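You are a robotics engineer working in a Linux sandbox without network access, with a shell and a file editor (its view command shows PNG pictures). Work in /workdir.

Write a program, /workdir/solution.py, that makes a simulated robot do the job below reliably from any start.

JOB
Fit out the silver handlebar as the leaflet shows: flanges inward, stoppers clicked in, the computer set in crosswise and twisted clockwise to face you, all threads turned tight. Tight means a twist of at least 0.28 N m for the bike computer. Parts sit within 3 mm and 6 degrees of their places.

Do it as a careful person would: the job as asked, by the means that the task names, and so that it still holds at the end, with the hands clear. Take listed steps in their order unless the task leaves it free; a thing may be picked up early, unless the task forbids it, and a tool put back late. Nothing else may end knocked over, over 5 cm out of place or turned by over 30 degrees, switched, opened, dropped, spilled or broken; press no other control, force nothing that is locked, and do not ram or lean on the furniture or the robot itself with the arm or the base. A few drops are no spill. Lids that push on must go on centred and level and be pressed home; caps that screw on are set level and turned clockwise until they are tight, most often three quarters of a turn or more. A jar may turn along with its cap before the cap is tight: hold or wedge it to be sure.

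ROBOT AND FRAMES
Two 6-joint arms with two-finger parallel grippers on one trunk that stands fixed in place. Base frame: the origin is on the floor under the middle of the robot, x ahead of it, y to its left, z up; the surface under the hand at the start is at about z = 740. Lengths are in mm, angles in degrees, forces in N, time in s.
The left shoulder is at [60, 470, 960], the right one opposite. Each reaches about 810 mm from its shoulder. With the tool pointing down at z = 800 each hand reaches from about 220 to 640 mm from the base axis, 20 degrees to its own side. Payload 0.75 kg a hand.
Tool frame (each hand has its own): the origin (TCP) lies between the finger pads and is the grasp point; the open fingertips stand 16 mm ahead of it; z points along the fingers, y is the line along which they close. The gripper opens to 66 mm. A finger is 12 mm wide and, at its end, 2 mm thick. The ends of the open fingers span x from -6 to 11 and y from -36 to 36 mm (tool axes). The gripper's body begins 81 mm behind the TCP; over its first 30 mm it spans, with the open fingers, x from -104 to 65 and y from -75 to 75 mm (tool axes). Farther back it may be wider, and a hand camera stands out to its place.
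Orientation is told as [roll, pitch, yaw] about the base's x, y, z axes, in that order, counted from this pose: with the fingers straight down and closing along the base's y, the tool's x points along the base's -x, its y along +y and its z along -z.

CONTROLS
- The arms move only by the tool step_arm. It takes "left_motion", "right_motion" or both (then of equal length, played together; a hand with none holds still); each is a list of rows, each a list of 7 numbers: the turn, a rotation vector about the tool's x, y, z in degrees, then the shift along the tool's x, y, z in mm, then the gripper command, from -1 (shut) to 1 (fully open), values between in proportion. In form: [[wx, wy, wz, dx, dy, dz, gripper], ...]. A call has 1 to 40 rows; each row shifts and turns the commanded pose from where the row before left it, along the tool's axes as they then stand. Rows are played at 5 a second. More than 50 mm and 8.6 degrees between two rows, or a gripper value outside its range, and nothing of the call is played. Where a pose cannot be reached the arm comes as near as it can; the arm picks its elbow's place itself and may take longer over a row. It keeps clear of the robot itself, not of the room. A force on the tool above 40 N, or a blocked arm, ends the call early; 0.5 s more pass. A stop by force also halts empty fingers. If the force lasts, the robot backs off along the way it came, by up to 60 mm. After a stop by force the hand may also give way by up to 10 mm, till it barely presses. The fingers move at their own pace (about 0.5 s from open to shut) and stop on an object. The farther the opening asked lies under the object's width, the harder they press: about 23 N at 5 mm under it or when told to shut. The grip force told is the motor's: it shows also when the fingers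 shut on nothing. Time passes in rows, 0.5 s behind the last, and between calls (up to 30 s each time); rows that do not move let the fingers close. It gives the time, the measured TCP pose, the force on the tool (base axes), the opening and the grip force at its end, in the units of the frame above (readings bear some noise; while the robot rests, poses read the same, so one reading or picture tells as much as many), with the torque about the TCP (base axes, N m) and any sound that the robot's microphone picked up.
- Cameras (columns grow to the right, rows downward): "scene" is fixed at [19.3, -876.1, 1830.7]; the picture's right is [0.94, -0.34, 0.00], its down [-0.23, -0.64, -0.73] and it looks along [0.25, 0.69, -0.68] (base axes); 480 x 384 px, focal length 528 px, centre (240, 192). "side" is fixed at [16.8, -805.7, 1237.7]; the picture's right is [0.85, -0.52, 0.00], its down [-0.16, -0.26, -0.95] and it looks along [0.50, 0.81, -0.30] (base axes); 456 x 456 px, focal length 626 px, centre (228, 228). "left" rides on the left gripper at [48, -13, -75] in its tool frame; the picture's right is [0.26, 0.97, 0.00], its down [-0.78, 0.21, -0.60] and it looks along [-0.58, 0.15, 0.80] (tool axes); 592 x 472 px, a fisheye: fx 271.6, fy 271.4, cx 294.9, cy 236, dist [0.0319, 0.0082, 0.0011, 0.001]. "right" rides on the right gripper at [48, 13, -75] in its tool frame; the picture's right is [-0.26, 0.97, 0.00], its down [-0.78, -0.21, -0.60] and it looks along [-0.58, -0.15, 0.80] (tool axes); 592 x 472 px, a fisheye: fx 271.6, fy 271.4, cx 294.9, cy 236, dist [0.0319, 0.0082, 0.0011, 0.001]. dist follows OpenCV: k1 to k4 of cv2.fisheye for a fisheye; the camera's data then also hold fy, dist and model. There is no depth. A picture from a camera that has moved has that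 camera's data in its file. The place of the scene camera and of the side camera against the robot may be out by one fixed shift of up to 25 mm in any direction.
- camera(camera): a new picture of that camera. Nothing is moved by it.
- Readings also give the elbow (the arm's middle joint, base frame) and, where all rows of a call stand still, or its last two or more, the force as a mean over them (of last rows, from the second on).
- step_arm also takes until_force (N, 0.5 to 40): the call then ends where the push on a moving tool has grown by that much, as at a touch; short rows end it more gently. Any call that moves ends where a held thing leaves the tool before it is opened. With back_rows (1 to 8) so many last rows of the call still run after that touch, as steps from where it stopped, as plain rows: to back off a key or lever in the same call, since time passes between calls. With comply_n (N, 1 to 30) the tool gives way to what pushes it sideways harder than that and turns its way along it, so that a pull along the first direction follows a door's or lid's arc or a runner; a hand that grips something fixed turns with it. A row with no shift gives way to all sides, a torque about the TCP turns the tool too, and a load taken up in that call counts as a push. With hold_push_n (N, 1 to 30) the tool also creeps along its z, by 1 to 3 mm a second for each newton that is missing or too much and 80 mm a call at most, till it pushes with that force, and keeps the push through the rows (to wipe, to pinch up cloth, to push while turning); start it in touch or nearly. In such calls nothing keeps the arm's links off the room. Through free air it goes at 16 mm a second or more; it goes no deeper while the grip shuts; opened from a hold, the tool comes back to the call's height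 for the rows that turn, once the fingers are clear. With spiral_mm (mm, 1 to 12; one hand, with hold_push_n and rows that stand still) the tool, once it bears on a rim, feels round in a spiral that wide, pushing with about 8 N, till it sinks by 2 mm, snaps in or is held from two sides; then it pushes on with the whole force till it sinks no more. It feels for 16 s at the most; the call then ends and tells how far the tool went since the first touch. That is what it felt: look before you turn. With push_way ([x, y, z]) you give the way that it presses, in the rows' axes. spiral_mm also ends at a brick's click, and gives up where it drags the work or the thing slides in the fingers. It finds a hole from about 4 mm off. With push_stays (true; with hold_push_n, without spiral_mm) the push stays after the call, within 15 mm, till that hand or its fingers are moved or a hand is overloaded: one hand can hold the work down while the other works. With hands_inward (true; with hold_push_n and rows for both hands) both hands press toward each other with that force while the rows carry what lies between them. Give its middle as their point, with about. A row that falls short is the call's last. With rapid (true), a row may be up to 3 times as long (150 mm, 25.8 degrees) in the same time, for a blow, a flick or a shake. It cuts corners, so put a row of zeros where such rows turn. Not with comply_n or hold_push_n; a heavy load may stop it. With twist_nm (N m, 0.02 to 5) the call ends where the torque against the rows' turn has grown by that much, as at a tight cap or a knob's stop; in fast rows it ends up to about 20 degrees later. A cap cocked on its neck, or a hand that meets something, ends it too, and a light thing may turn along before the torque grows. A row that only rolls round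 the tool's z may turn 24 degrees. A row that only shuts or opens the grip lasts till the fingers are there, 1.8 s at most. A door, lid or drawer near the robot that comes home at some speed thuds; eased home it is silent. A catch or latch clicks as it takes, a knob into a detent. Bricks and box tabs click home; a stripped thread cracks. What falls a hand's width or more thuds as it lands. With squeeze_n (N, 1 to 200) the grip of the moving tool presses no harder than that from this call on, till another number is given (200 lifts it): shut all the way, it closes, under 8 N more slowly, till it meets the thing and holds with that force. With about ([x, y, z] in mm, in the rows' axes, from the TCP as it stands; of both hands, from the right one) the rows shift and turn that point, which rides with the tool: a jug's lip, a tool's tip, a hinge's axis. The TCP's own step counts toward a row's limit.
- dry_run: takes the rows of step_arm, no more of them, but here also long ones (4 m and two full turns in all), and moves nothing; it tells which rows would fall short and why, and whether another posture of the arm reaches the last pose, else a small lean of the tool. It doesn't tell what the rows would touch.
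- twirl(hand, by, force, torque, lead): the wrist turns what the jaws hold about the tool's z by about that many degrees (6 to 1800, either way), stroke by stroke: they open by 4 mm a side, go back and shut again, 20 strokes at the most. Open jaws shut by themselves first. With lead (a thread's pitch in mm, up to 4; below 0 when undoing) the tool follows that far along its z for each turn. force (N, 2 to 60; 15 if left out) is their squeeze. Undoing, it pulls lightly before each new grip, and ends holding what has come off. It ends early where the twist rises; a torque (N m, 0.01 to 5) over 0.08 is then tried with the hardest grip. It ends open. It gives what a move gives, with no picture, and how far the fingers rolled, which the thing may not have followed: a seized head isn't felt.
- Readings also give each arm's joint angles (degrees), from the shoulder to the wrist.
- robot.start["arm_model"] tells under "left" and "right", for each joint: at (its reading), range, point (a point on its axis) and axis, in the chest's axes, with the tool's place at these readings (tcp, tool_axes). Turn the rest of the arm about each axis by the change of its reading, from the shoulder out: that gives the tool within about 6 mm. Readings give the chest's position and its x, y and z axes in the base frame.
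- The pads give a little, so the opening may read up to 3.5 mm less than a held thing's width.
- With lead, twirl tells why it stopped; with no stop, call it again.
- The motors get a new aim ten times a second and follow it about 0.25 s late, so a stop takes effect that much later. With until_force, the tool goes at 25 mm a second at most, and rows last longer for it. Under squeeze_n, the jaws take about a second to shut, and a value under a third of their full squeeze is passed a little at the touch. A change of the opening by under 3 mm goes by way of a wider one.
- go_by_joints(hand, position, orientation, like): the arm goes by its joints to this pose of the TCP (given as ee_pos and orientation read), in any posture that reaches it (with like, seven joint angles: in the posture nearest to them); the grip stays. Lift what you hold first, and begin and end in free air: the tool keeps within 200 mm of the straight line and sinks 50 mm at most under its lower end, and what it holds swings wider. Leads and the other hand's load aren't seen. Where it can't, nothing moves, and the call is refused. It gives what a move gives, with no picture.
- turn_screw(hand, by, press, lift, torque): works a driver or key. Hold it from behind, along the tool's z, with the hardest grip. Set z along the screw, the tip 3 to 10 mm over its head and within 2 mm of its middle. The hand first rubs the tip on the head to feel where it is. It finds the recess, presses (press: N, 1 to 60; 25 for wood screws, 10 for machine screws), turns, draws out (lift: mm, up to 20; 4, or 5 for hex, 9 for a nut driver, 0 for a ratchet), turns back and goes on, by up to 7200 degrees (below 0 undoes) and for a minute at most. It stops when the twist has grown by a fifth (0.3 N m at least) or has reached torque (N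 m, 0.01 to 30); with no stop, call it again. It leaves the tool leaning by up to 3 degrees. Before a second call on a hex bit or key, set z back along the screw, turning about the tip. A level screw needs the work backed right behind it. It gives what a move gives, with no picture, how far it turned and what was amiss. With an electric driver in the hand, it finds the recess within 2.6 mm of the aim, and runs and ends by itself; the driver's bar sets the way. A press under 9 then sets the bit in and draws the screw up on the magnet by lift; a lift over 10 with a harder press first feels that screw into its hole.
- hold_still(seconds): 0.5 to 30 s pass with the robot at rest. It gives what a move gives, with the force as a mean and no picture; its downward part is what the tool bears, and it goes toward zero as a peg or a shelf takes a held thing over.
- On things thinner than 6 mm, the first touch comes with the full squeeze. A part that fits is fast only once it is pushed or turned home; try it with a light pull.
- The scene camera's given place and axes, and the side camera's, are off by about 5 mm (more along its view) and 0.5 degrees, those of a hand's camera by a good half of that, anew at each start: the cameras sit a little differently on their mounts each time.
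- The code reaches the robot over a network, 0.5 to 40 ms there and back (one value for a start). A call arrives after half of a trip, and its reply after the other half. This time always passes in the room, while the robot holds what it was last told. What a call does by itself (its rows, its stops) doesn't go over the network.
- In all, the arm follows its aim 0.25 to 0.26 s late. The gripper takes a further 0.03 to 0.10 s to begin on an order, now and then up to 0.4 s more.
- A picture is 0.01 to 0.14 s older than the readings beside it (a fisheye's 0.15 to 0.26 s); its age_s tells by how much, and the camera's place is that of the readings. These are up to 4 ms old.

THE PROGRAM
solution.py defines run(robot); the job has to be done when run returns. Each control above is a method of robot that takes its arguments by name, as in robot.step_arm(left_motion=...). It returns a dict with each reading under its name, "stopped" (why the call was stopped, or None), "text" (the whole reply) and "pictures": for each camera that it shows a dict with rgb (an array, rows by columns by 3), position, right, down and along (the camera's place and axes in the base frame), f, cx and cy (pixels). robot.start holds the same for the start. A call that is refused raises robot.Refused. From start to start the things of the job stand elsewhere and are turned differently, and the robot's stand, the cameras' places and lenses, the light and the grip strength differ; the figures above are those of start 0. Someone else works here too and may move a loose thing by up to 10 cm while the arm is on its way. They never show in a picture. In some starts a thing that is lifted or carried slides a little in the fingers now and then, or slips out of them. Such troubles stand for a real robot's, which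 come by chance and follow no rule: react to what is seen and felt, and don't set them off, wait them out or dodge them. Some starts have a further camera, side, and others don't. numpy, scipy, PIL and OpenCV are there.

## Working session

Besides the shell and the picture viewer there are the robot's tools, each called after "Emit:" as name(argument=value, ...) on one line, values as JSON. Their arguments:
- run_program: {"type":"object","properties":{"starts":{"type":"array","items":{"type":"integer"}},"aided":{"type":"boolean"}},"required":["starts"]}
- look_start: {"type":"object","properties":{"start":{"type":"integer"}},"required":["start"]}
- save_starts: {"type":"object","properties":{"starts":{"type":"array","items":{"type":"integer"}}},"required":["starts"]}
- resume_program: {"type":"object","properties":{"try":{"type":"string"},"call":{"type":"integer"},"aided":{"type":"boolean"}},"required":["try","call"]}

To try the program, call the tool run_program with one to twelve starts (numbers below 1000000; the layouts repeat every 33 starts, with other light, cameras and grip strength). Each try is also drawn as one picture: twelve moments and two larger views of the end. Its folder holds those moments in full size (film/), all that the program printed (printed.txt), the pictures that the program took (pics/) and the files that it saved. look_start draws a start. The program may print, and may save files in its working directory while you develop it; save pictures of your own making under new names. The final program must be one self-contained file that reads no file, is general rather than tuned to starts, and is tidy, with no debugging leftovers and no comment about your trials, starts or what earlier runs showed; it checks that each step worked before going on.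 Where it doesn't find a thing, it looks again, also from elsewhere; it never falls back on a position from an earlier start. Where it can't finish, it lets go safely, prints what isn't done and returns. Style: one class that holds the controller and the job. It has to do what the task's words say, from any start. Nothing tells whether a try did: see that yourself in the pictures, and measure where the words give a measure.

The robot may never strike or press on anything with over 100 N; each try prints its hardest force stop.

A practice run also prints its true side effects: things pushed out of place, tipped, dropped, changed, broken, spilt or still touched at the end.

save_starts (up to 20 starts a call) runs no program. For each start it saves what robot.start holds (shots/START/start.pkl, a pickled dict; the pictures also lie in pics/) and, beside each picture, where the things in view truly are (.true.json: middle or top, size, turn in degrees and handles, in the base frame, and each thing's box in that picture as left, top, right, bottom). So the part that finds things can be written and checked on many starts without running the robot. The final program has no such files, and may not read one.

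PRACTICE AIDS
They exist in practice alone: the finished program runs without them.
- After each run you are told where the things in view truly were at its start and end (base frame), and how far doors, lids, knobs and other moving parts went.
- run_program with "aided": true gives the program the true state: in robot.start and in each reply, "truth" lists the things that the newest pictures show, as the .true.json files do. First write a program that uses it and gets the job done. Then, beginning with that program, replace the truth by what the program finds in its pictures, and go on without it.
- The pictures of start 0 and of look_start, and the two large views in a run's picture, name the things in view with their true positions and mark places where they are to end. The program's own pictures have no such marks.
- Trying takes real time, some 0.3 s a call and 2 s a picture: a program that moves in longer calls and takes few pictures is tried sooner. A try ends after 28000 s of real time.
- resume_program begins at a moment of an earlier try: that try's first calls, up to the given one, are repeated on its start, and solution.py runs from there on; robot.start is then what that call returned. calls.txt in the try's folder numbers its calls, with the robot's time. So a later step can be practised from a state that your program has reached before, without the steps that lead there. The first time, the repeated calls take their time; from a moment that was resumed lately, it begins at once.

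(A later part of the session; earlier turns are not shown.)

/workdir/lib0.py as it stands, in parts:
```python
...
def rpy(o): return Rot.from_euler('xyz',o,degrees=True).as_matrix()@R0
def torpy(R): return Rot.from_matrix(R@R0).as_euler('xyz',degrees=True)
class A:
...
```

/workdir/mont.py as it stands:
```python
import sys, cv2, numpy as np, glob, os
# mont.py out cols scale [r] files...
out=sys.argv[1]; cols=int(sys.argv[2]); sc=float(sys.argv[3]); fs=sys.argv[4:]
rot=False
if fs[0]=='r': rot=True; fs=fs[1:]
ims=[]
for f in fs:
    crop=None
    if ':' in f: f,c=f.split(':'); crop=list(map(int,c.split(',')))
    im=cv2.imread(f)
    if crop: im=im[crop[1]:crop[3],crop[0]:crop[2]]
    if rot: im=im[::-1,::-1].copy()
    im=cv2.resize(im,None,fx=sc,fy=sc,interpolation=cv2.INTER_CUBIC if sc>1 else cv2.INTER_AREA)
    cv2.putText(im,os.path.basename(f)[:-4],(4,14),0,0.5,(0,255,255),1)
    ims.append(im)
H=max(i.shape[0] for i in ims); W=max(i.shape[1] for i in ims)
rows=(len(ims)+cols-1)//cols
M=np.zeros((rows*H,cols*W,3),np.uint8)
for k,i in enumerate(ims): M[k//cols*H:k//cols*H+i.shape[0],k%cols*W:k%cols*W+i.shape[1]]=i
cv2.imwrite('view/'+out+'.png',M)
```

View /workdir/view/a.png

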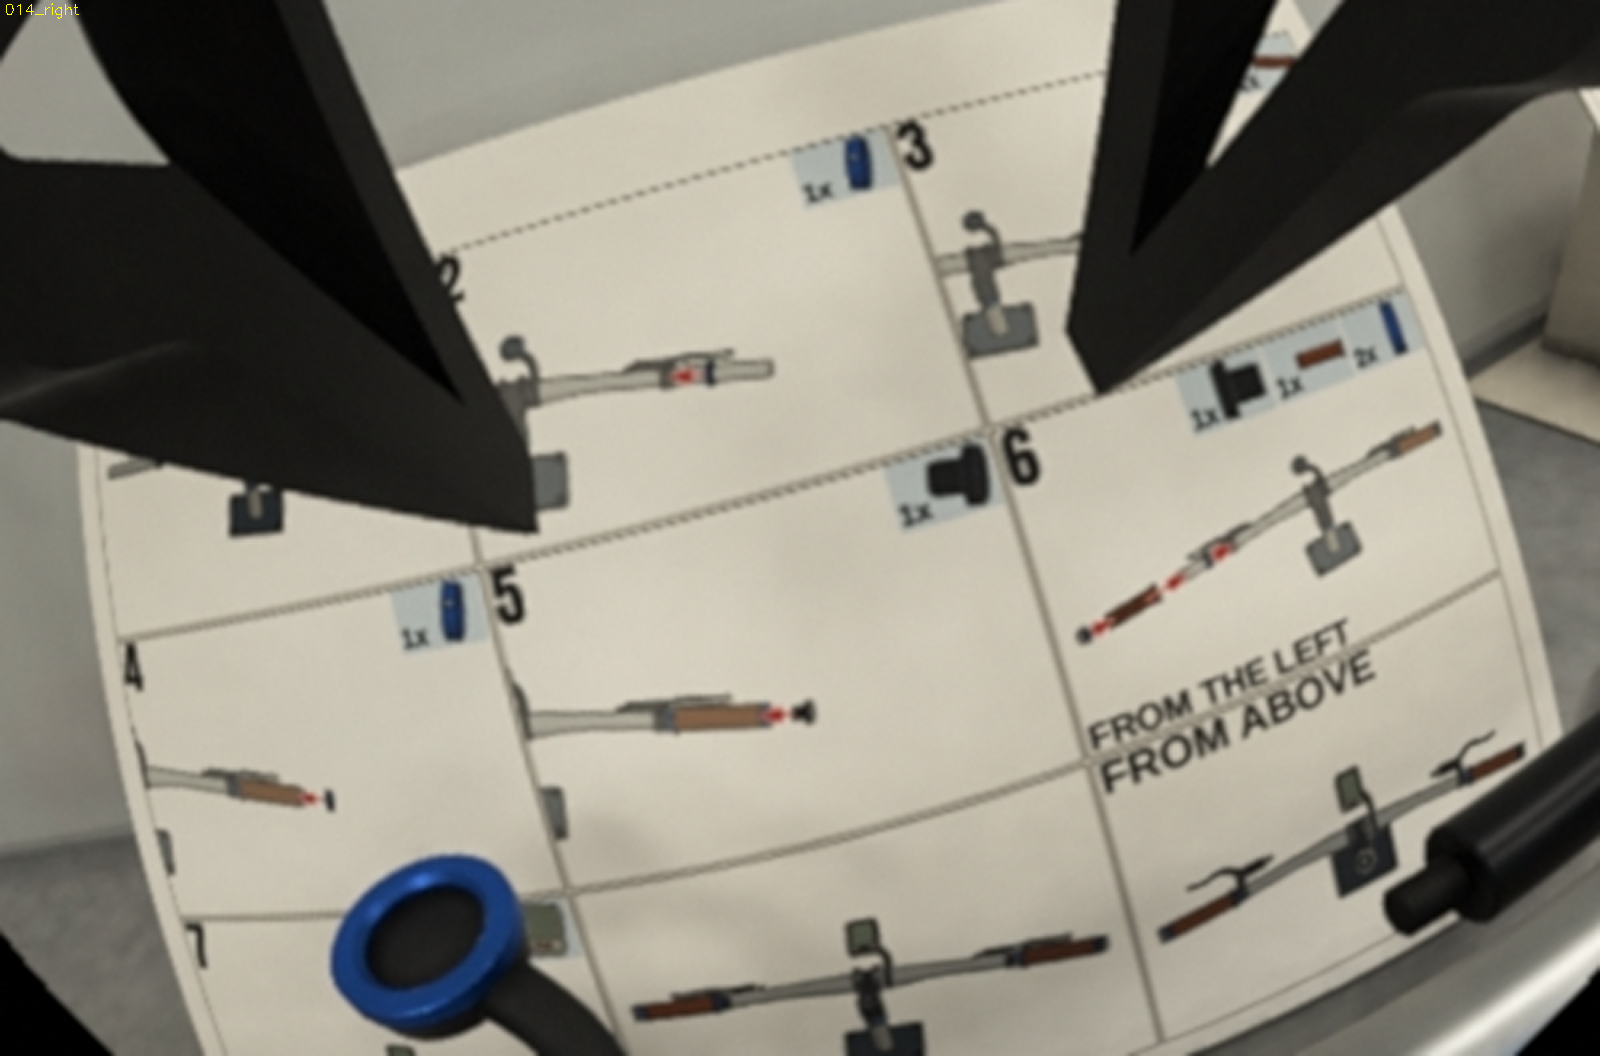

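View /workdir/view/b.png

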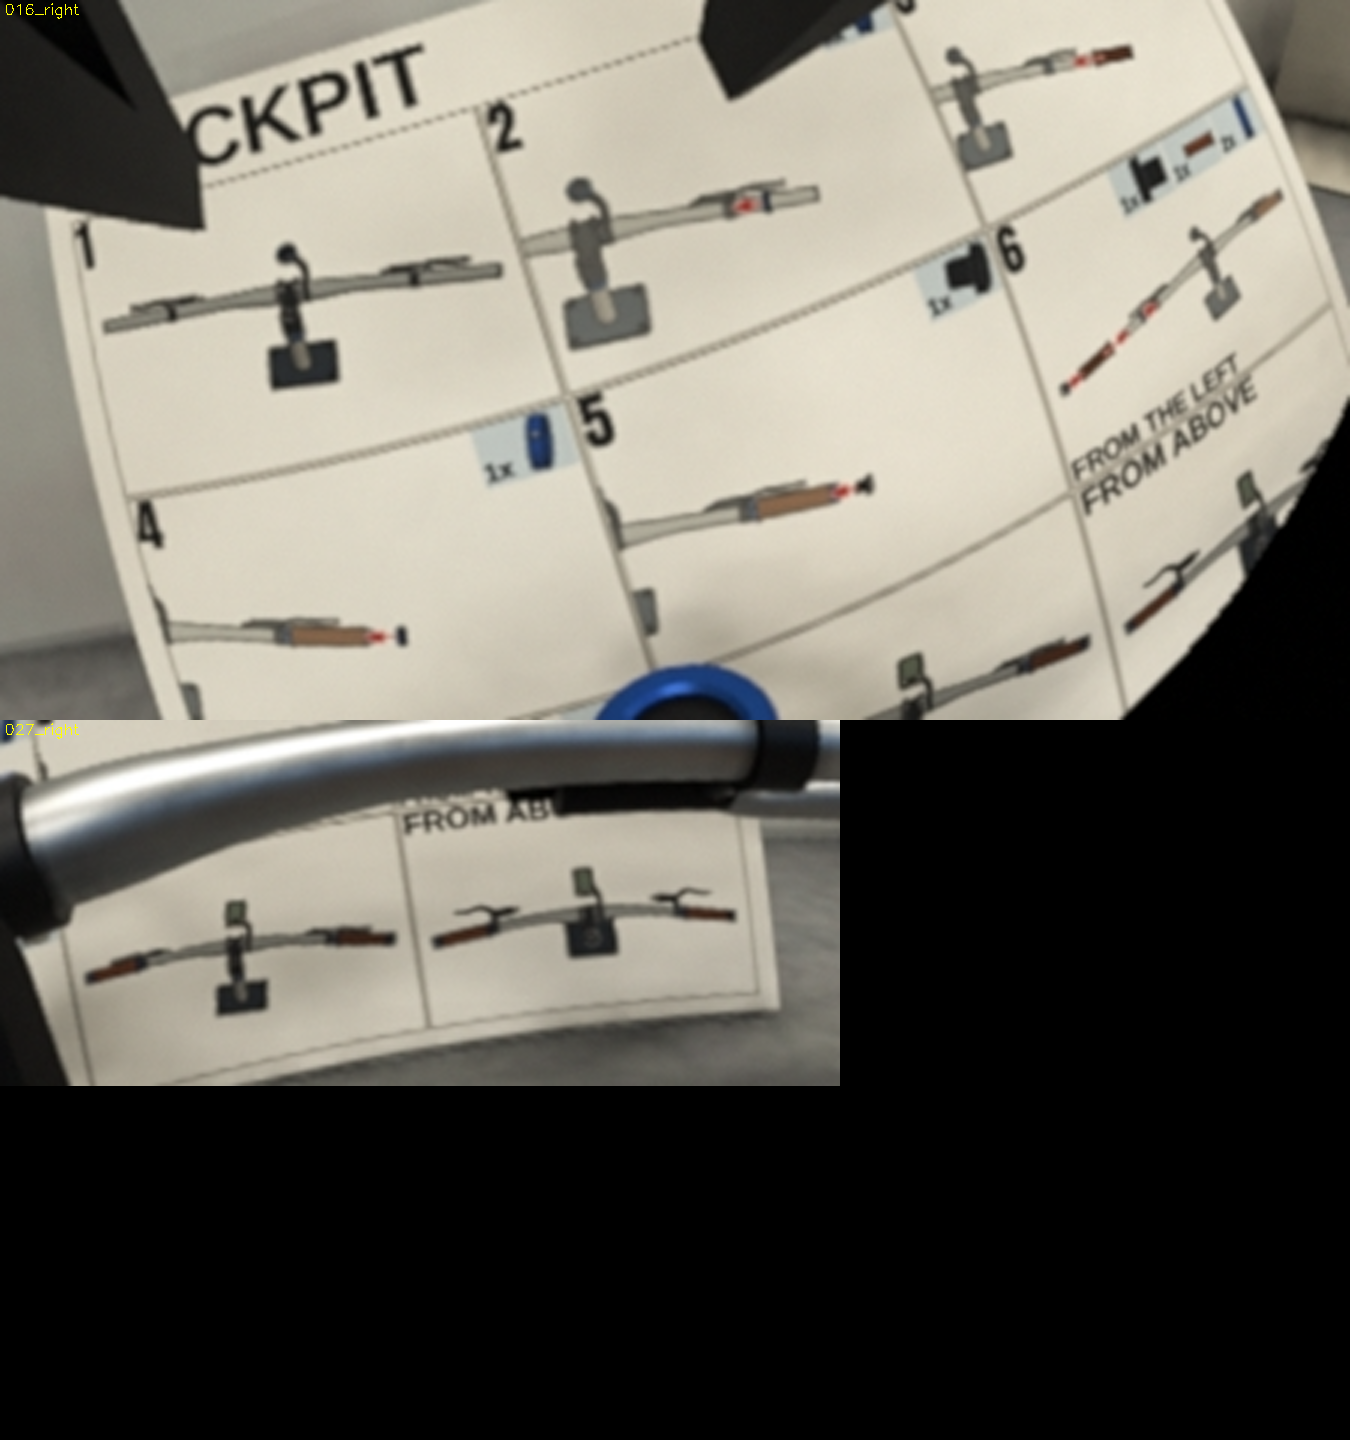

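```bash
cd /workdir; cat lib0.py > solution.py; cat >> solution.py <<'E'
def run(robot):
    a=A(robot); t0=time.time()
    def rec(h):
        r=robot.camera(camera=h); a.log.append((h,a.last,r))
    def go(h,p,o,**k):
        a.go(h,p,rpy(o),base='cmd',**k)
        a.last=robot.step_arm(**{h+'_motion':[[0,0,0,0,0,0,a.g[h]]]*2})
    go('left',[330,450,1050],[0,0,0]); go('right',[330,-450,1050],[0,0,0])
    rec('scene'); rec('side')
    h='right'
    go(h,[460,-380,960],[0,0,90])
    for ax in range(3):
        for d in [1]*7+[-1]*10+[1]*3:
            p=a.cmd[h][0].copy(); p[ax]+=d
            a.go(h,p,a.cmd[h][1],base='cmd')
    print('T',time.time()-t0)
    for h,sg in (('right',-1),('left',1)):
        for p,o in [([400,300,1020],[0,0,0]),([420,150,1020],[0,0,0]),([400,20,1020],[0,0,0]),([450,20,980],[0,0,0]),([450,150,1000],[0,10,45]),([460,300,1000],[0,0,90]),
                    ([460,200,960],[0,0,90]),([460,100,1000],[0,0,90]),([460,350,900],[0,0,90]),([460,370,870],[0,0,90]),([460,370,880],[40,0,90]),([400,370,900],[0,0,90]),([380,250,900],[0,0,90]),([330,250,850],[0,0,90]),([330,100,880],[0,0,60]),
                    ([330,200,900],[0,-30,0]),([380,280,850],[0,-40,0]),([380,280,950],[0,-20,-30]),([400,200,1000],[0,0,-60]),([460,250,960],[0,0,-90]),([330,450,1050],[0,0,0])]:
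            p=[p[0],sg*p[1],p[2]]
            o=list(o); 
            R=Rot.from_euler('z',-sg*o[2],degrees=True).as_matrix()@rpy([0,o[1]-o[0],0])
            go(h,p,torpy(R)); rec(h)
    print('T',time.time()-t0)
    pickle.dump((robot.start,a.log),open('log.pkl','wb'))
E
```

```text
(no output)
```

Emit:
run_program(starts=[1,7], aided=true)

```text
start 1: the program ran to its end; ended at 157 s after 194 calls; force stops 0; side effects: none; picture: runs/005_start1/film.png
truly, at the start (base frame, mm): lock collar middle [386.0, 376.0, 772.0], turned -175.0 degrees; lock collar middle [408.0, 189.0, 772.0], turned 7.0 degrees; flanged grip middle [397.0, 282.0, 772.0], turned 2.0 degrees; lock collar middle [316.0, -111.0, 772.0], turned 177.0 degrees; lock collar middle [312.0, -299.0, 772.0], turned -1.0 degrees; flanged grip middle [314.0, -205.0, 772.0], turned -6.0 degrees; bar end stopper middle [421.0, -50.0, 761.0], turned 97.0 degrees; bar end stopper middle [443.0, -168.0, 753.0], turned 27.0 degrees; bike computer middle [281.0, 91.0, 750.0], turned -152.0 degrees; left grip rest middle [402.0, 245.0, 756.0], turned -83.0 degrees; right grip rest middle [313.0, -242.0, 756.0], turned -91.0 degrees; handlebar leaflet middle [660.0, -94.0, 873.0], turned -98.0 degrees
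truly, at the end (base frame, mm): lock collar middle [386.0, 376.0, 772.0], turned -175.0 degrees; lock collar middle [408.0, 189.0, 772.0], turned 7.0 degrees; flanged grip middle [397.0, 282.0, 772.0], turned 2.0 degrees; lock collar middle [316.0, -111.0, 772.0], turned 177.0 degrees; lock collar middle [312.0, -299.0, 772.0], turned -1.0 degrees; flanged grip middle [314.0, -205.0, 772.0], turned -6.0 degrees; bar end stopper middle [421.0, -50.0, 761.0], turned 97.0 degrees; bar end stopper middle [443.0, -168.0, 753.0], turned 27.0 degrees; bike computer middle [281.0, 91.0, 750.0], turned -152.0 degrees; finned pad middle [400.0, -561.0, 771.0], turned -90.0 degrees; finned pad middle [400.0, -613.0, 771.0], turned -90.0 degrees; pad board middle [400.0, -585.0, 752.0], turned -90.0 degrees; cassette lockring middle [298.0, 672.0, 765.0], turned -90.0 degrees; sprocket spacer middle [380.0, 692.0, 767.0], turned -90.0 degrees; sprocket spacer middle [450.0, 656.0, 767.0], turned -90.0 degrees; right grip rest middle [313.0, -242.0, 756.0], turned -91.0 degrees
.7] None 101.3
right go [ 330. -450. 1050.] [0. 0. 0.] err [-40.  -26.6  28. ] [ 1.2  0.3 -0.1] F [3.0, 0.8, 1.4] None 105.2
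left go [ 400.  300. 1020.] [0. 0. 0.] err [-3.4  2.3 -0.7] [-0.1  0.4 -0.2] F [-2.9, 1.2, -0.5] None 107.7
left go [ 420.  150. 1020.] [0. 0. 0.] err [-1.3  1.4  0.5] [ 0.2  0.2 -0.2] F [-4.8, 3.0, -1.8] None 109.9
left go [ 400.   20. 1020.] [0. 0. 0.] err [ 4.4 26.2 -1.3] [ 0.5  0.1 -0.2] F [-2.5, 0.5, 0.5] None 112.3
left go [450.  20. 980.] [0. 0. 0.] err [-40.4  25.7  32.3] [0.4 0.  0.1] F [-1.3, 1.7, 0.5] None 114.0
left go [ 450.  150. 1000.] [  0.  10. -45.] err [-37.7  24.7  26.1] [0.6 0.4 0.1] F [5.1, -4.7, 1.4] None 116.8
left go [ 460.  300. 1000.] [  0.   0. -90.] err [-37.   26.9  29.6] [0.1 0.3 0.4] F [4.1, -2.2, 1.9] None 119.5
left go [460. 200. 960.] [  0.   0. -90.] err [-42.3  31.2  32.6] [ 0.1  0.3 -0.4] F [-3.0, 2.4, -0.5] None 121.5
left go [ 460.  100. 1000.] [  0.   0. -90.] err [-41.4  30.1  32.2] [ 0.2  0.1 -0.4] F [-4.1, 4.3, -2.4] None 123.6
left go [460. 350. 900.] [  0.   0. -90.] err [-37.6  26.2  31.1] [-0.1  0.5  0.1] F [4.1, -1.3, -1.0] None 126.5
left go [460. 370. 870.] [  0.   0. -90.] err [-37.3  25.7  37.6] [-0.5 -0.6  0. ] F [0.4, 0.3, 1.4] None 128.2
left go [460. 370. 880.] [  0. -40. -90.] err [-37.1  27.   35.3] [-0.1 -0.5 -0.2] F [-0.1, -0.3, 2.5] None 130.6
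left go [400. 370. 900.] [  0.   0. -90.] err [-36.7  26.   31.1] [-1.   0.2 -0. ] F [3.2, -0.4, 0.3] None 133.1
left go [380. 250. 900.] [  0.   0. -90.] err [-40.9  29.7  33. ] [-0.3  0.1 -0.2] F [-4.2, 1.6, -0.6] None 135.4
left go [330. 250. 850.] [  0.   0. -90.] err [-36.7  27.3  33.4] [-0.1  0.1 -0.1] F [2.3, -2.2, 0.5] None 137.3
left go [330. 100. 880.] [  0.   0. -60.] err [-40.1  32.   31.6] [ 0.2 -0.2 -0.3] F [-1.4, 3.7, -0.3] None 139.6
left go [330. 200. 900.] [  0. -30.   0.] err [-37.4  26.7  31.5] [ 0.  -0.2  0.1] F [2.2, -2.6, -0.7] None 142.9
left go [380. 280. 850.] [  0. -40.   0.] err [-37.8  24.1  37. ] [-0.7 -0.7  0.3] F [-0.2, -0.8, 1.7] None 144.9
left go [380. 280. 950.] [  0. -20.  30.] err [-41.4  29.4  31.8] [ 0.1 -0.3 -0.2] F [-2.8, 1.3, -0.6] None 147.4
left go [ 400.  200. 1000.] [ 0.  0. 60.] err [-41.6  29.7  32.1] [ 0.3 -0.2 -0.9] F [-3.5, 1.9, -2.1] None 149.9
left go [460. 250. 960.] [ 0.  0. 90.] err [-40.2  27.5  35.8] [-0.1 -0.2 -0.4] F [-0.5, 0.5, 0.2] None 152.2
left go [ 330.  450. 1050.] [0. 0. 0.] err [-38.2  27.3  31.6] [-0.6 -0.1  0.2] F [2.9, -0.2, 1.5] None 156.0
T 175.94541835784912

start 7: the program ran to its end; ended at 157 s after 194 calls; force stops 0; side effects: none; picture: runs/005_start7/film.png
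truly, at the start (base frame, mm): lock collar middle [451.0, 377.0, 772.0], turned 167.0 degrees; lock collar middle [412.0, 193.0, 772.0], turned -12.0 degrees; flanged grip middle [432.0, 284.0, 772.0], turned -16.0 degrees; lock collar middle [428.0, -105.0, 772.0], turned 174.0 degrees; lock collar middle [414.0, -292.0, 772.0], turned -4.0 degrees; flanged grip middle [421.0, -199.0, 772.0], turned -9.0 degrees; bar end stopper middle [312.0, 390.0, 753.0], turned 116.0 degrees; bar end stopper middle [368.0, -7.0, 753.0], turned -70.0 degrees; bike computer middle [317.0, -180.0, 750.0], turned 180.0 degrees; right grip rest middle [418.0, -236.0, 756.0], turned -94.0 degrees; left grip rest middle [424.0, 248.0, 756.0], turned -102.0 degrees
truly, at the end (base frame, mm): lock collar middle [451.0, 377.0, 772.0], turned 167.0 degrees; lock collar middle [412.0, 193.0, 772.0], turned -12.0 degrees; flanged grip middle [432.0, 284.0, 772.0], turned -16.0 degrees; lock collar middle [428.0, -105.0, 772.0], turned 174.0 degrees; lock collar middle [414.0, -292.0, 772.0], turned -4.0 degrees; flanged grip middle [421.0, -199.0, 772.0], turned -9.0 degrees; bar end stopper middle [312.0, 390.0, 753.0], turned 116.0 degrees; bar end stopper middle [368.0, -7.0, 753.0], turned -70.0 degrees; bike computer middle [317.0, -180.0, 750.0], turned 180.0 degrees; finned pad middle [450.0, -511.0, 771.0], turned -90.0 degrees; finned pad middle [450.0, -563.0, 771.0], turned -90.0 degrees; pad board middle [450.0, -535.0, 752.0], turned -90.0 degrees; cassette lockring middle [348.0, 722.0, 765.0], turned -90.0 degrees; left grip rest middle [424.0, 248.0, 756.0], turned -102.0 degrees; right grip rest middle [418.0, -236.0, 756.0], turned -94.0 degrees; sprocket spacer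 middle [500.0, 706.0, 767.0], turned -90.0 degrees
one 101.4
right go [ 330. -450. 1050.] [0. 0. 0.] err [-38.7 -27.3  29. ] [ 1.3  0.1 -0.1] F [3.0, 0.5, 1.2] None 105.3
left go [ 400.  300. 1020.] [0. 0. 0.] err [-2.5  1.4 -1. ] [-0.3  0.6 -0.1] F [-2.4, 1.3, -1.7] None 107.8
left go [ 420.  150. 1020.] [0. 0. 0.] err [-4.1  3.3 -2.4] [ 0.1  0.5 -0.1] F [-4.5, 3.6, -1.9] None 110.1
left go [ 400.   20. 1020.] [0. 0. 0.] err [ 3.5 24.6 -1.3] [ 0.1  0.2 -0.2] F [-2.3, 3.6, -0.7] None 112.5
left go [450.  20. 980.] [0. 0. 0.] err [-41.6  24.6  33.7] [-0.1 -0.   0.1] F [-0.5, 1.3, 0.8] None 114.1
left go [ 450.  150. 1000.] [  0.  10. -45.] err [-37.   22.3  26.1] [0.1 0.4 0.3] F [5.7, -5.4, 2.3] None 116.8
left go [ 460.  300. 1000.] [  0.   0. -90.] err [-39.2  26.6  25.9] [-0.   0.7  0.4] F [4.6, -1.3, 0.6] None 119.5
left go [460. 200. 960.] [  0.   0. -90.] err [-42.9  29.1  30.9] [ 0.   0.7 -0.2] F [-3.6, 2.2, -0.5] None 121.6
left go [ 460.  100. 1000.] [  0.   0. -90.] err [-41.1  29.1  30.1] [ 0.1  0.5 -0.3] F [-5.1, 4.6, -1.6] None 123.7
left go [460. 350. 900.] [  0.   0. -90.] err [-39.4  26.5  28.5] [-0.3  0.8  0.1] F [3.8, -1.3, 0.2] None 126.5
left go [460. 370. 870.] [  0.   0. -90.] err [-38.5  25.6  35.5] [-0.6 -0.2  0. ] F [1.0, -0.7, 2.2] None 128.2
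left go [460. 370. 880.] [  0. -40. -90.] err [-38.4  25.5  33.1] [-0.  -0.5  0. ] F [1.0, -0.4, 1.4] None 130.7
left go [400. 370. 900.] [  0.   0. -90.] err [-39.1  26.8  28.6] [-0.7  0.6  0.1] F [4.3, 0.1, -0.4] None 133.4
left go [380. 250. 900.] [  0.   0. -90.] err [-43.2  30.9  30.1] [-0.2  0.2 -0.1] F [-2.9, 2.4, -1.6] None 135.6
left go [330. 250. 850.] [  0.   0. -90.] err [-38.4  27.2  30.8] [-0.   0.2 -0. ] F [2.9, -1.5, -0.4] None 137.5
left go [330. 100. 880.] [  0.   0. -60.] err [-41.8  29.5  32. ] [ 0.3  0.3 -0.5] F [-2.1, 3.3, -0.5] None 139.8
left go [330. 200. 900.] [  0. -30.   0.] err [-37.7  26.4  32. ] [0.2 0.3 0.1] F [2.7, -2.7, -0.1] None 143.0
left go [380. 280. 850.] [  0. -40.   0.] err [-37.6  23.6  37.4] [-1.1 -0.2  0.3] F [-0.1, -0.8, 0.9] None 145.1
left go [380. 280. 950.] [  0. -20.  30.] err [-43.7  28.9  30.2] [ 0.  -0.1 -0.3] F [-2.1, 1.7, -0.7] None 147.6
left go [ 400.  200. 1000.] [ 0.  0. 60.] err [-42.7  28.9  30.6] [ 0.2  0.5 -0.4] F [-3.4, 2.2, -1.7] None 150.1
left go [460. 250. 960.] [ 0.  0. 90.] err [-41.2  29.3  30.7] [ 0.1  0.8 -0.3] F [-3.8, 3.1, -1.0] None 152.3
left go [ 330.  450. 1050.] [0. 0. 0.] err [-37.3  26.4  30.4] [-0.7  0.4  0.2] F [2.5, -0.1, 1.5] None 156.2
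T 175.58520436286926
```

```bash
cd /workdir; ls runs; cut -c1-150 runs/005_start1/printed.txt | sed 's/\[ *0\. *-*0\. *90\.\]//; s/None//' | awk 'NR<=64 || /^T/'
```

```text
002_start1
004_start1
005_start1
005_start7
left go [ 330.  450. 1050.] [0. 0. 0.] err [ 1.  -2.3  0.2] [-0.3  0.1  0.2] F [2.6, -0.4, 0.8]  1.7
right go [ 330. -450. 1050.] [0. 0. 0.] err [-0.4  0.7 -3.7] [ 0.8  0.6 -0. ] F [2.9, 0.5, 1.2]  5.3
right go [ 460. -380.  960.]  err [-4.  -2.5 -2.5] [ 1.   0.9 -0.8] F [-3.3, -0.3, -1.3]  9.2
right go [ 461. -380.  960.]  err [-4.  -1.7 -2.7] [ 1.   0.8 -0.6] F [-3.1, -1.5, -0.1]  10.9
right go [ 462. -380.  960.]  err [-3.4 -1.4 -2.9] [ 1.   0.7 -0.6] F [-3.1, -0.6, -0.7]  11.6
right go [ 463. -380.  960.]  err [-3.  -1.3 -2.2] [ 1.   0.7 -0.6] F [-3.7, -0.8, -0.5]  12.4
right go [ 464. -380.  960.]  err [-3.8 -1.2 -2.3] [ 1.   0.7 -0.6] F [-4.0, -1.6, -0.2]  13.1
right go [ 465. -380.  960.]  err [-3.3 -0.8 -2.6] [ 1.   0.7 -0.6] F [-3.8, -1.1, -2.1]  13.8
right go [ 466. -380.  960.]  err [-3.1 -0.4 -2.7] [ 1.   0.7 -0.5] F [-3.5, -0.4, -1.2]  14.5
right go [ 467. -380.  960.]  err [-3.9 -0.3 -2.8] [ 1.   0.7 -0.5] F [-3.8, -0.3, -0.3]  15.3
right go [ 466. -380.  960.]  err [-2.7 -0.3 -2.8] [ 1.   0.7 -0.5] F [-3.2, -0.4, -1.1]  16.0
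right go [ 465. -380.  960.]  err [-1.7 -0.3 -2.8] [ 1.   0.7 -0.5] F [-0.6, 0.3, 0.7]  16.7
right go [ 464. -380.  960.]  err [-0.7 -0.2 -2.8] [ 1.   0.7 -0.5] F [-0.4, -0.5, 0.2]  17.4
right go [ 463. -380.  960.]  err [ 0.5 -0.3 -2.9] [ 1.   0.6 -0.5] F [1.8, -0.4, 2.2]  18.2
right go [ 462. -380.  960.]  err [ 0.5 -0.3 -4. ] [ 1.   0.8 -0.5] F [2.9, 0.1, -0.2]  18.9
right go [ 461. -380.  960.]  err [ 1.1 -0.4 -4.4] [ 1.   0.8 -0.4] F [3.3, 0.3, 1.0]  19.6
right go [ 460. -380.  960.]  err [ 0.6 -0.9 -6.5] [ 0.9  1.1 -0.4] F [4.2, 0.9, 0.9]  20.4
right go [ 459. -380.  960.]  err [ 0.  -0.9 -7.1] [ 0.9  1.2 -0.4] F [4.4, 0.2, 0.1]  21.1
right go [ 458. -380.  960.]  err [ 0.7 -0.9 -6.8] [ 0.9  1.2 -0.4] F [4.8, 0.8, 0.4]  21.8
right go [ 457. -380.  960.]  err [ 0.5 -0.4 -7.3] [ 0.9  1.2 -0.3] F [4.1, 1.1, -0.7]  22.5
right go [ 458. -380.  960.]  err [-0.5 -0.4 -6.9] [ 0.9  1.1 -0.3] F [1.7, 0.6, -0.8]  23.3
right go [ 459. -380.  960.]  err [-1.8 -0.4 -6.8] [ 0.9  1.2 -0.3] F [0.1, 0.5, -0.4]  24.0
right go [ 460. -380.  960.]  err [-2.8 -0.6 -6.7] [ 0.9  1.3 -0.3] F [-0.3, -0.2, -2.2]  24.7
right go [ 460. -379.  960.]  err [-2.7 -1.6 -6.6] [ 0.9  1.2 -0.3] F [-1.5, -0.2, 0.2]  25.4
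right go [ 460. -378.  960.]  err [-2.6 -2.2 -6.4] [ 0.9  1.2 -0.3] F [-2.2, -0.9, -1.5]  26.2
right go [ 460. -377.  960.]  err [-2.8 -1.5 -5.7] [ 0.9  1.1 -0.2] F [-2.9, -1.3, -1.9]  26.9
right go [ 460. -376.  960.]  err [-2.9 -2.1 -5.6] [ 0.9  1.1 -0.2] F [-1.0, -0.7, -1.3]  27.6
right go [ 460. -375.  960.]  err [-3.  -1.7 -5.6] [ 0.9  1.1 -0.2] F [-3.7, -1.0, -0.6]  28.3
right go [ 460. -374.  960.]  err [-2.8 -2.4 -5.3] [ 0.9  1.  -0.2] F [-2.1, -1.0, -1.2]  29.1
right go [ 460. -373.  960.]  err [-2.5 -1.9 -4.9] [ 0.9  1.  -0.2] F [-1.8, -0.8, -2.2]  29.8
right go [ 460. -374.  960.]  err [-2.4 -0.8 -4.8] [ 0.9  0.9 -0.2] F [-1.4, 0.3, 0.1]  30.5
right go [ 460. -375.  960.]  err [-2.4  0.2 -4.8] [ 0.9  0.9 -0.2] F [-1.1, -0.9, 0.4]  31.2
right go [ 460. -376.  960.]  err [-2.3  1.2 -4.7] [ 0.9  0.9 -0.2] F [-1.4, -0.7, -0.5]  32.0
right go [ 460. -377.  960.]  err [-2.3  2.2 -4.7] [ 0.9  0.9 -0.2] F [-1.4, 0.4, -1.3]  32.7
right go [ 460. -378.  960.]  err [-2.3  3.2 -4.6] [ 0.9  0.9 -0.1] F [0.7, 1.1, -0.1]  33.4
right go [ 460. -379.  960.]  err [-2.2  3.3 -4.6] [0.9 0.9 0. ] F [1.4, 0.8, 0.4]  34.1
right go [ 460. -380.  960.]  err [-2.   3.5 -4.7] [0.9 0.9 0. ] F [1.0, 1.1, 0.7]  34.9
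right go [ 460. -381.  960.]  err [-1.8  3.5 -4.6] [0.9 0.9 0. ] F [0.6, -0.1, 0.3]  35.6
right go [ 460. -382.  960.]  err [-1.5  3.7 -4.4] [0.9 0.9 0. ] F [1.3, 0.0, 0.2]  36.3
right go [ 460. -383.  960.]  err [-1.4  3.6 -4.6] [0.9 0.9 0. ] F [2.9, 1.6, 1.2]  37.1
right go [ 460. -382.  960.]  err [-1.4  2.3 -4.6] [0.9 0.9 0. ] F [2.6, 0.6, -0.2]  37.8
right go [ 460. -381.  960.]  err [-1.4  1.3 -4.6] [0.9 0.9 0. ] F [3.9, 1.4, 0.5]  38.5
right go [ 460. -380.  960.]  err [-1.4  0.3 -4.6] [0.9 0.9 0. ] F [0.8, 0.8, 0.0]  39.2
right go [ 460. -380.  961.]  err [-1.6  0.2 -5.6] [0.9 0.9 0. ] F [-0.9, -0.1, -1.0]  40.0
right go [ 460. -380.  962.]  err [-2.2  0.2 -6.6] [0.9 1.1 0. ] F [-0.5, -1.1, -0.3]  40.7
right go [ 460. -380.  963.]  err [-3.   0.2 -7.2] [0.9 1.3 0. ] F [-1.0, -0.3, -2.5]  41.4
right go [ 460. -380.  964.]  err [-3.4  0.1 -8. ] [0.8 1.4 0. ] F [-0.8, -0.3, -1.7]  42.1
right go [ 460. -380.  965.]  err [-3.   0.2 -7.9] [0.8 1.4 0. ] F [-1.1, -0.3, -2.0]  42.9
right go [ 460. -380.  966.]  err [-2.8  0.3 -8.1] [0.8 1.4 0. ] F [-1.0, -1.1, -1.5]  43.6
right go [ 460. -380.  967.]  err [-2.7  0.3 -8.9] [0.8 1.4 0. ] F [-0.8, -0.5, -1.4]  44.3
right go [ 460. -380.  966.]  err [-2.6  0.3 -7.8] [0.8 1.4 0. ] F [-1.0, -0.3, -2.6]  45.0
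right go [ 460. -380.  965.]  err [-2.5  0.3 -6.7] [0.8 1.3 0. ] F [0.7, -0.9, -1.2]  45.8
right go [ 460. -380.  964.]  err [-1.5  0.4 -5.6] [0.9 1.1 0. ] F [1.5, 0.6, 0.6]  46.5
right go [ 460. -380.  963.]  err [-1.   0.5 -4.6] [0.9 0.9 0. ] F [2.2, -0.5, 0.6]  47.2
right go [ 460. -380.  962.]  err [-0.7  0.7 -3.4] [1.  0.8 0. ] F [0.3, -0.5, 0.9]  48.0
right go [ 460. -380.  961.]  err [-0.2  0.9 -2.6] [1.  0.6 0. ] F [2.2, -0.1, 0.2]  48.7
right go [ 460. -380.  960.]  err [-0.4  0.6 -2.3] [1.  0.7 0. ] F [2.3, 0.6, 0.0]  49.4
right go [ 460. -380.  959.]  err [-0.1  0.6 -1.4] [1.  0.4 0. ] F [1.0, -0.1, 1.2]  50.1
right go [ 460. -380.  958.]  err [-0.1  0.7 -1.6] [1.  0.4 0. ] F [1.7, -1.1, 0.7]  50.9
right go [ 460. -380.  957.]  err [-0.1  0.7 -0.7] [1.  0.4 0. ] F [1.3, 0.3, 0.4]  51.6
right go [ 460. -380.  958.]  err [-0.2  0.7 -1.8] [1.  0.4 0. ] F [1.0, 0.7, 0.9]  52.3
right go [ 460. -380.  959.]  err [-0.3  0.7 -2.9] [1.  0.4 0. ] F [2.2, 0.7, 0.9]  53.0
right go [ 460. -380.  960.]  err [-0.6  0.7 -3.8] [1.  0.6 0. ] F [1.3, 0.7, -0.4]  53.8
T 49.726906061172485
T 175.94541835784912
```

```bash
cd /workdir; P=runs/005_start1/pics; ls $P/*right.png | wc -l; python3 mont.py a 4 0.8 r $(ls $P/*right.png | sed -n '2,21p')
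```

```text
22
```

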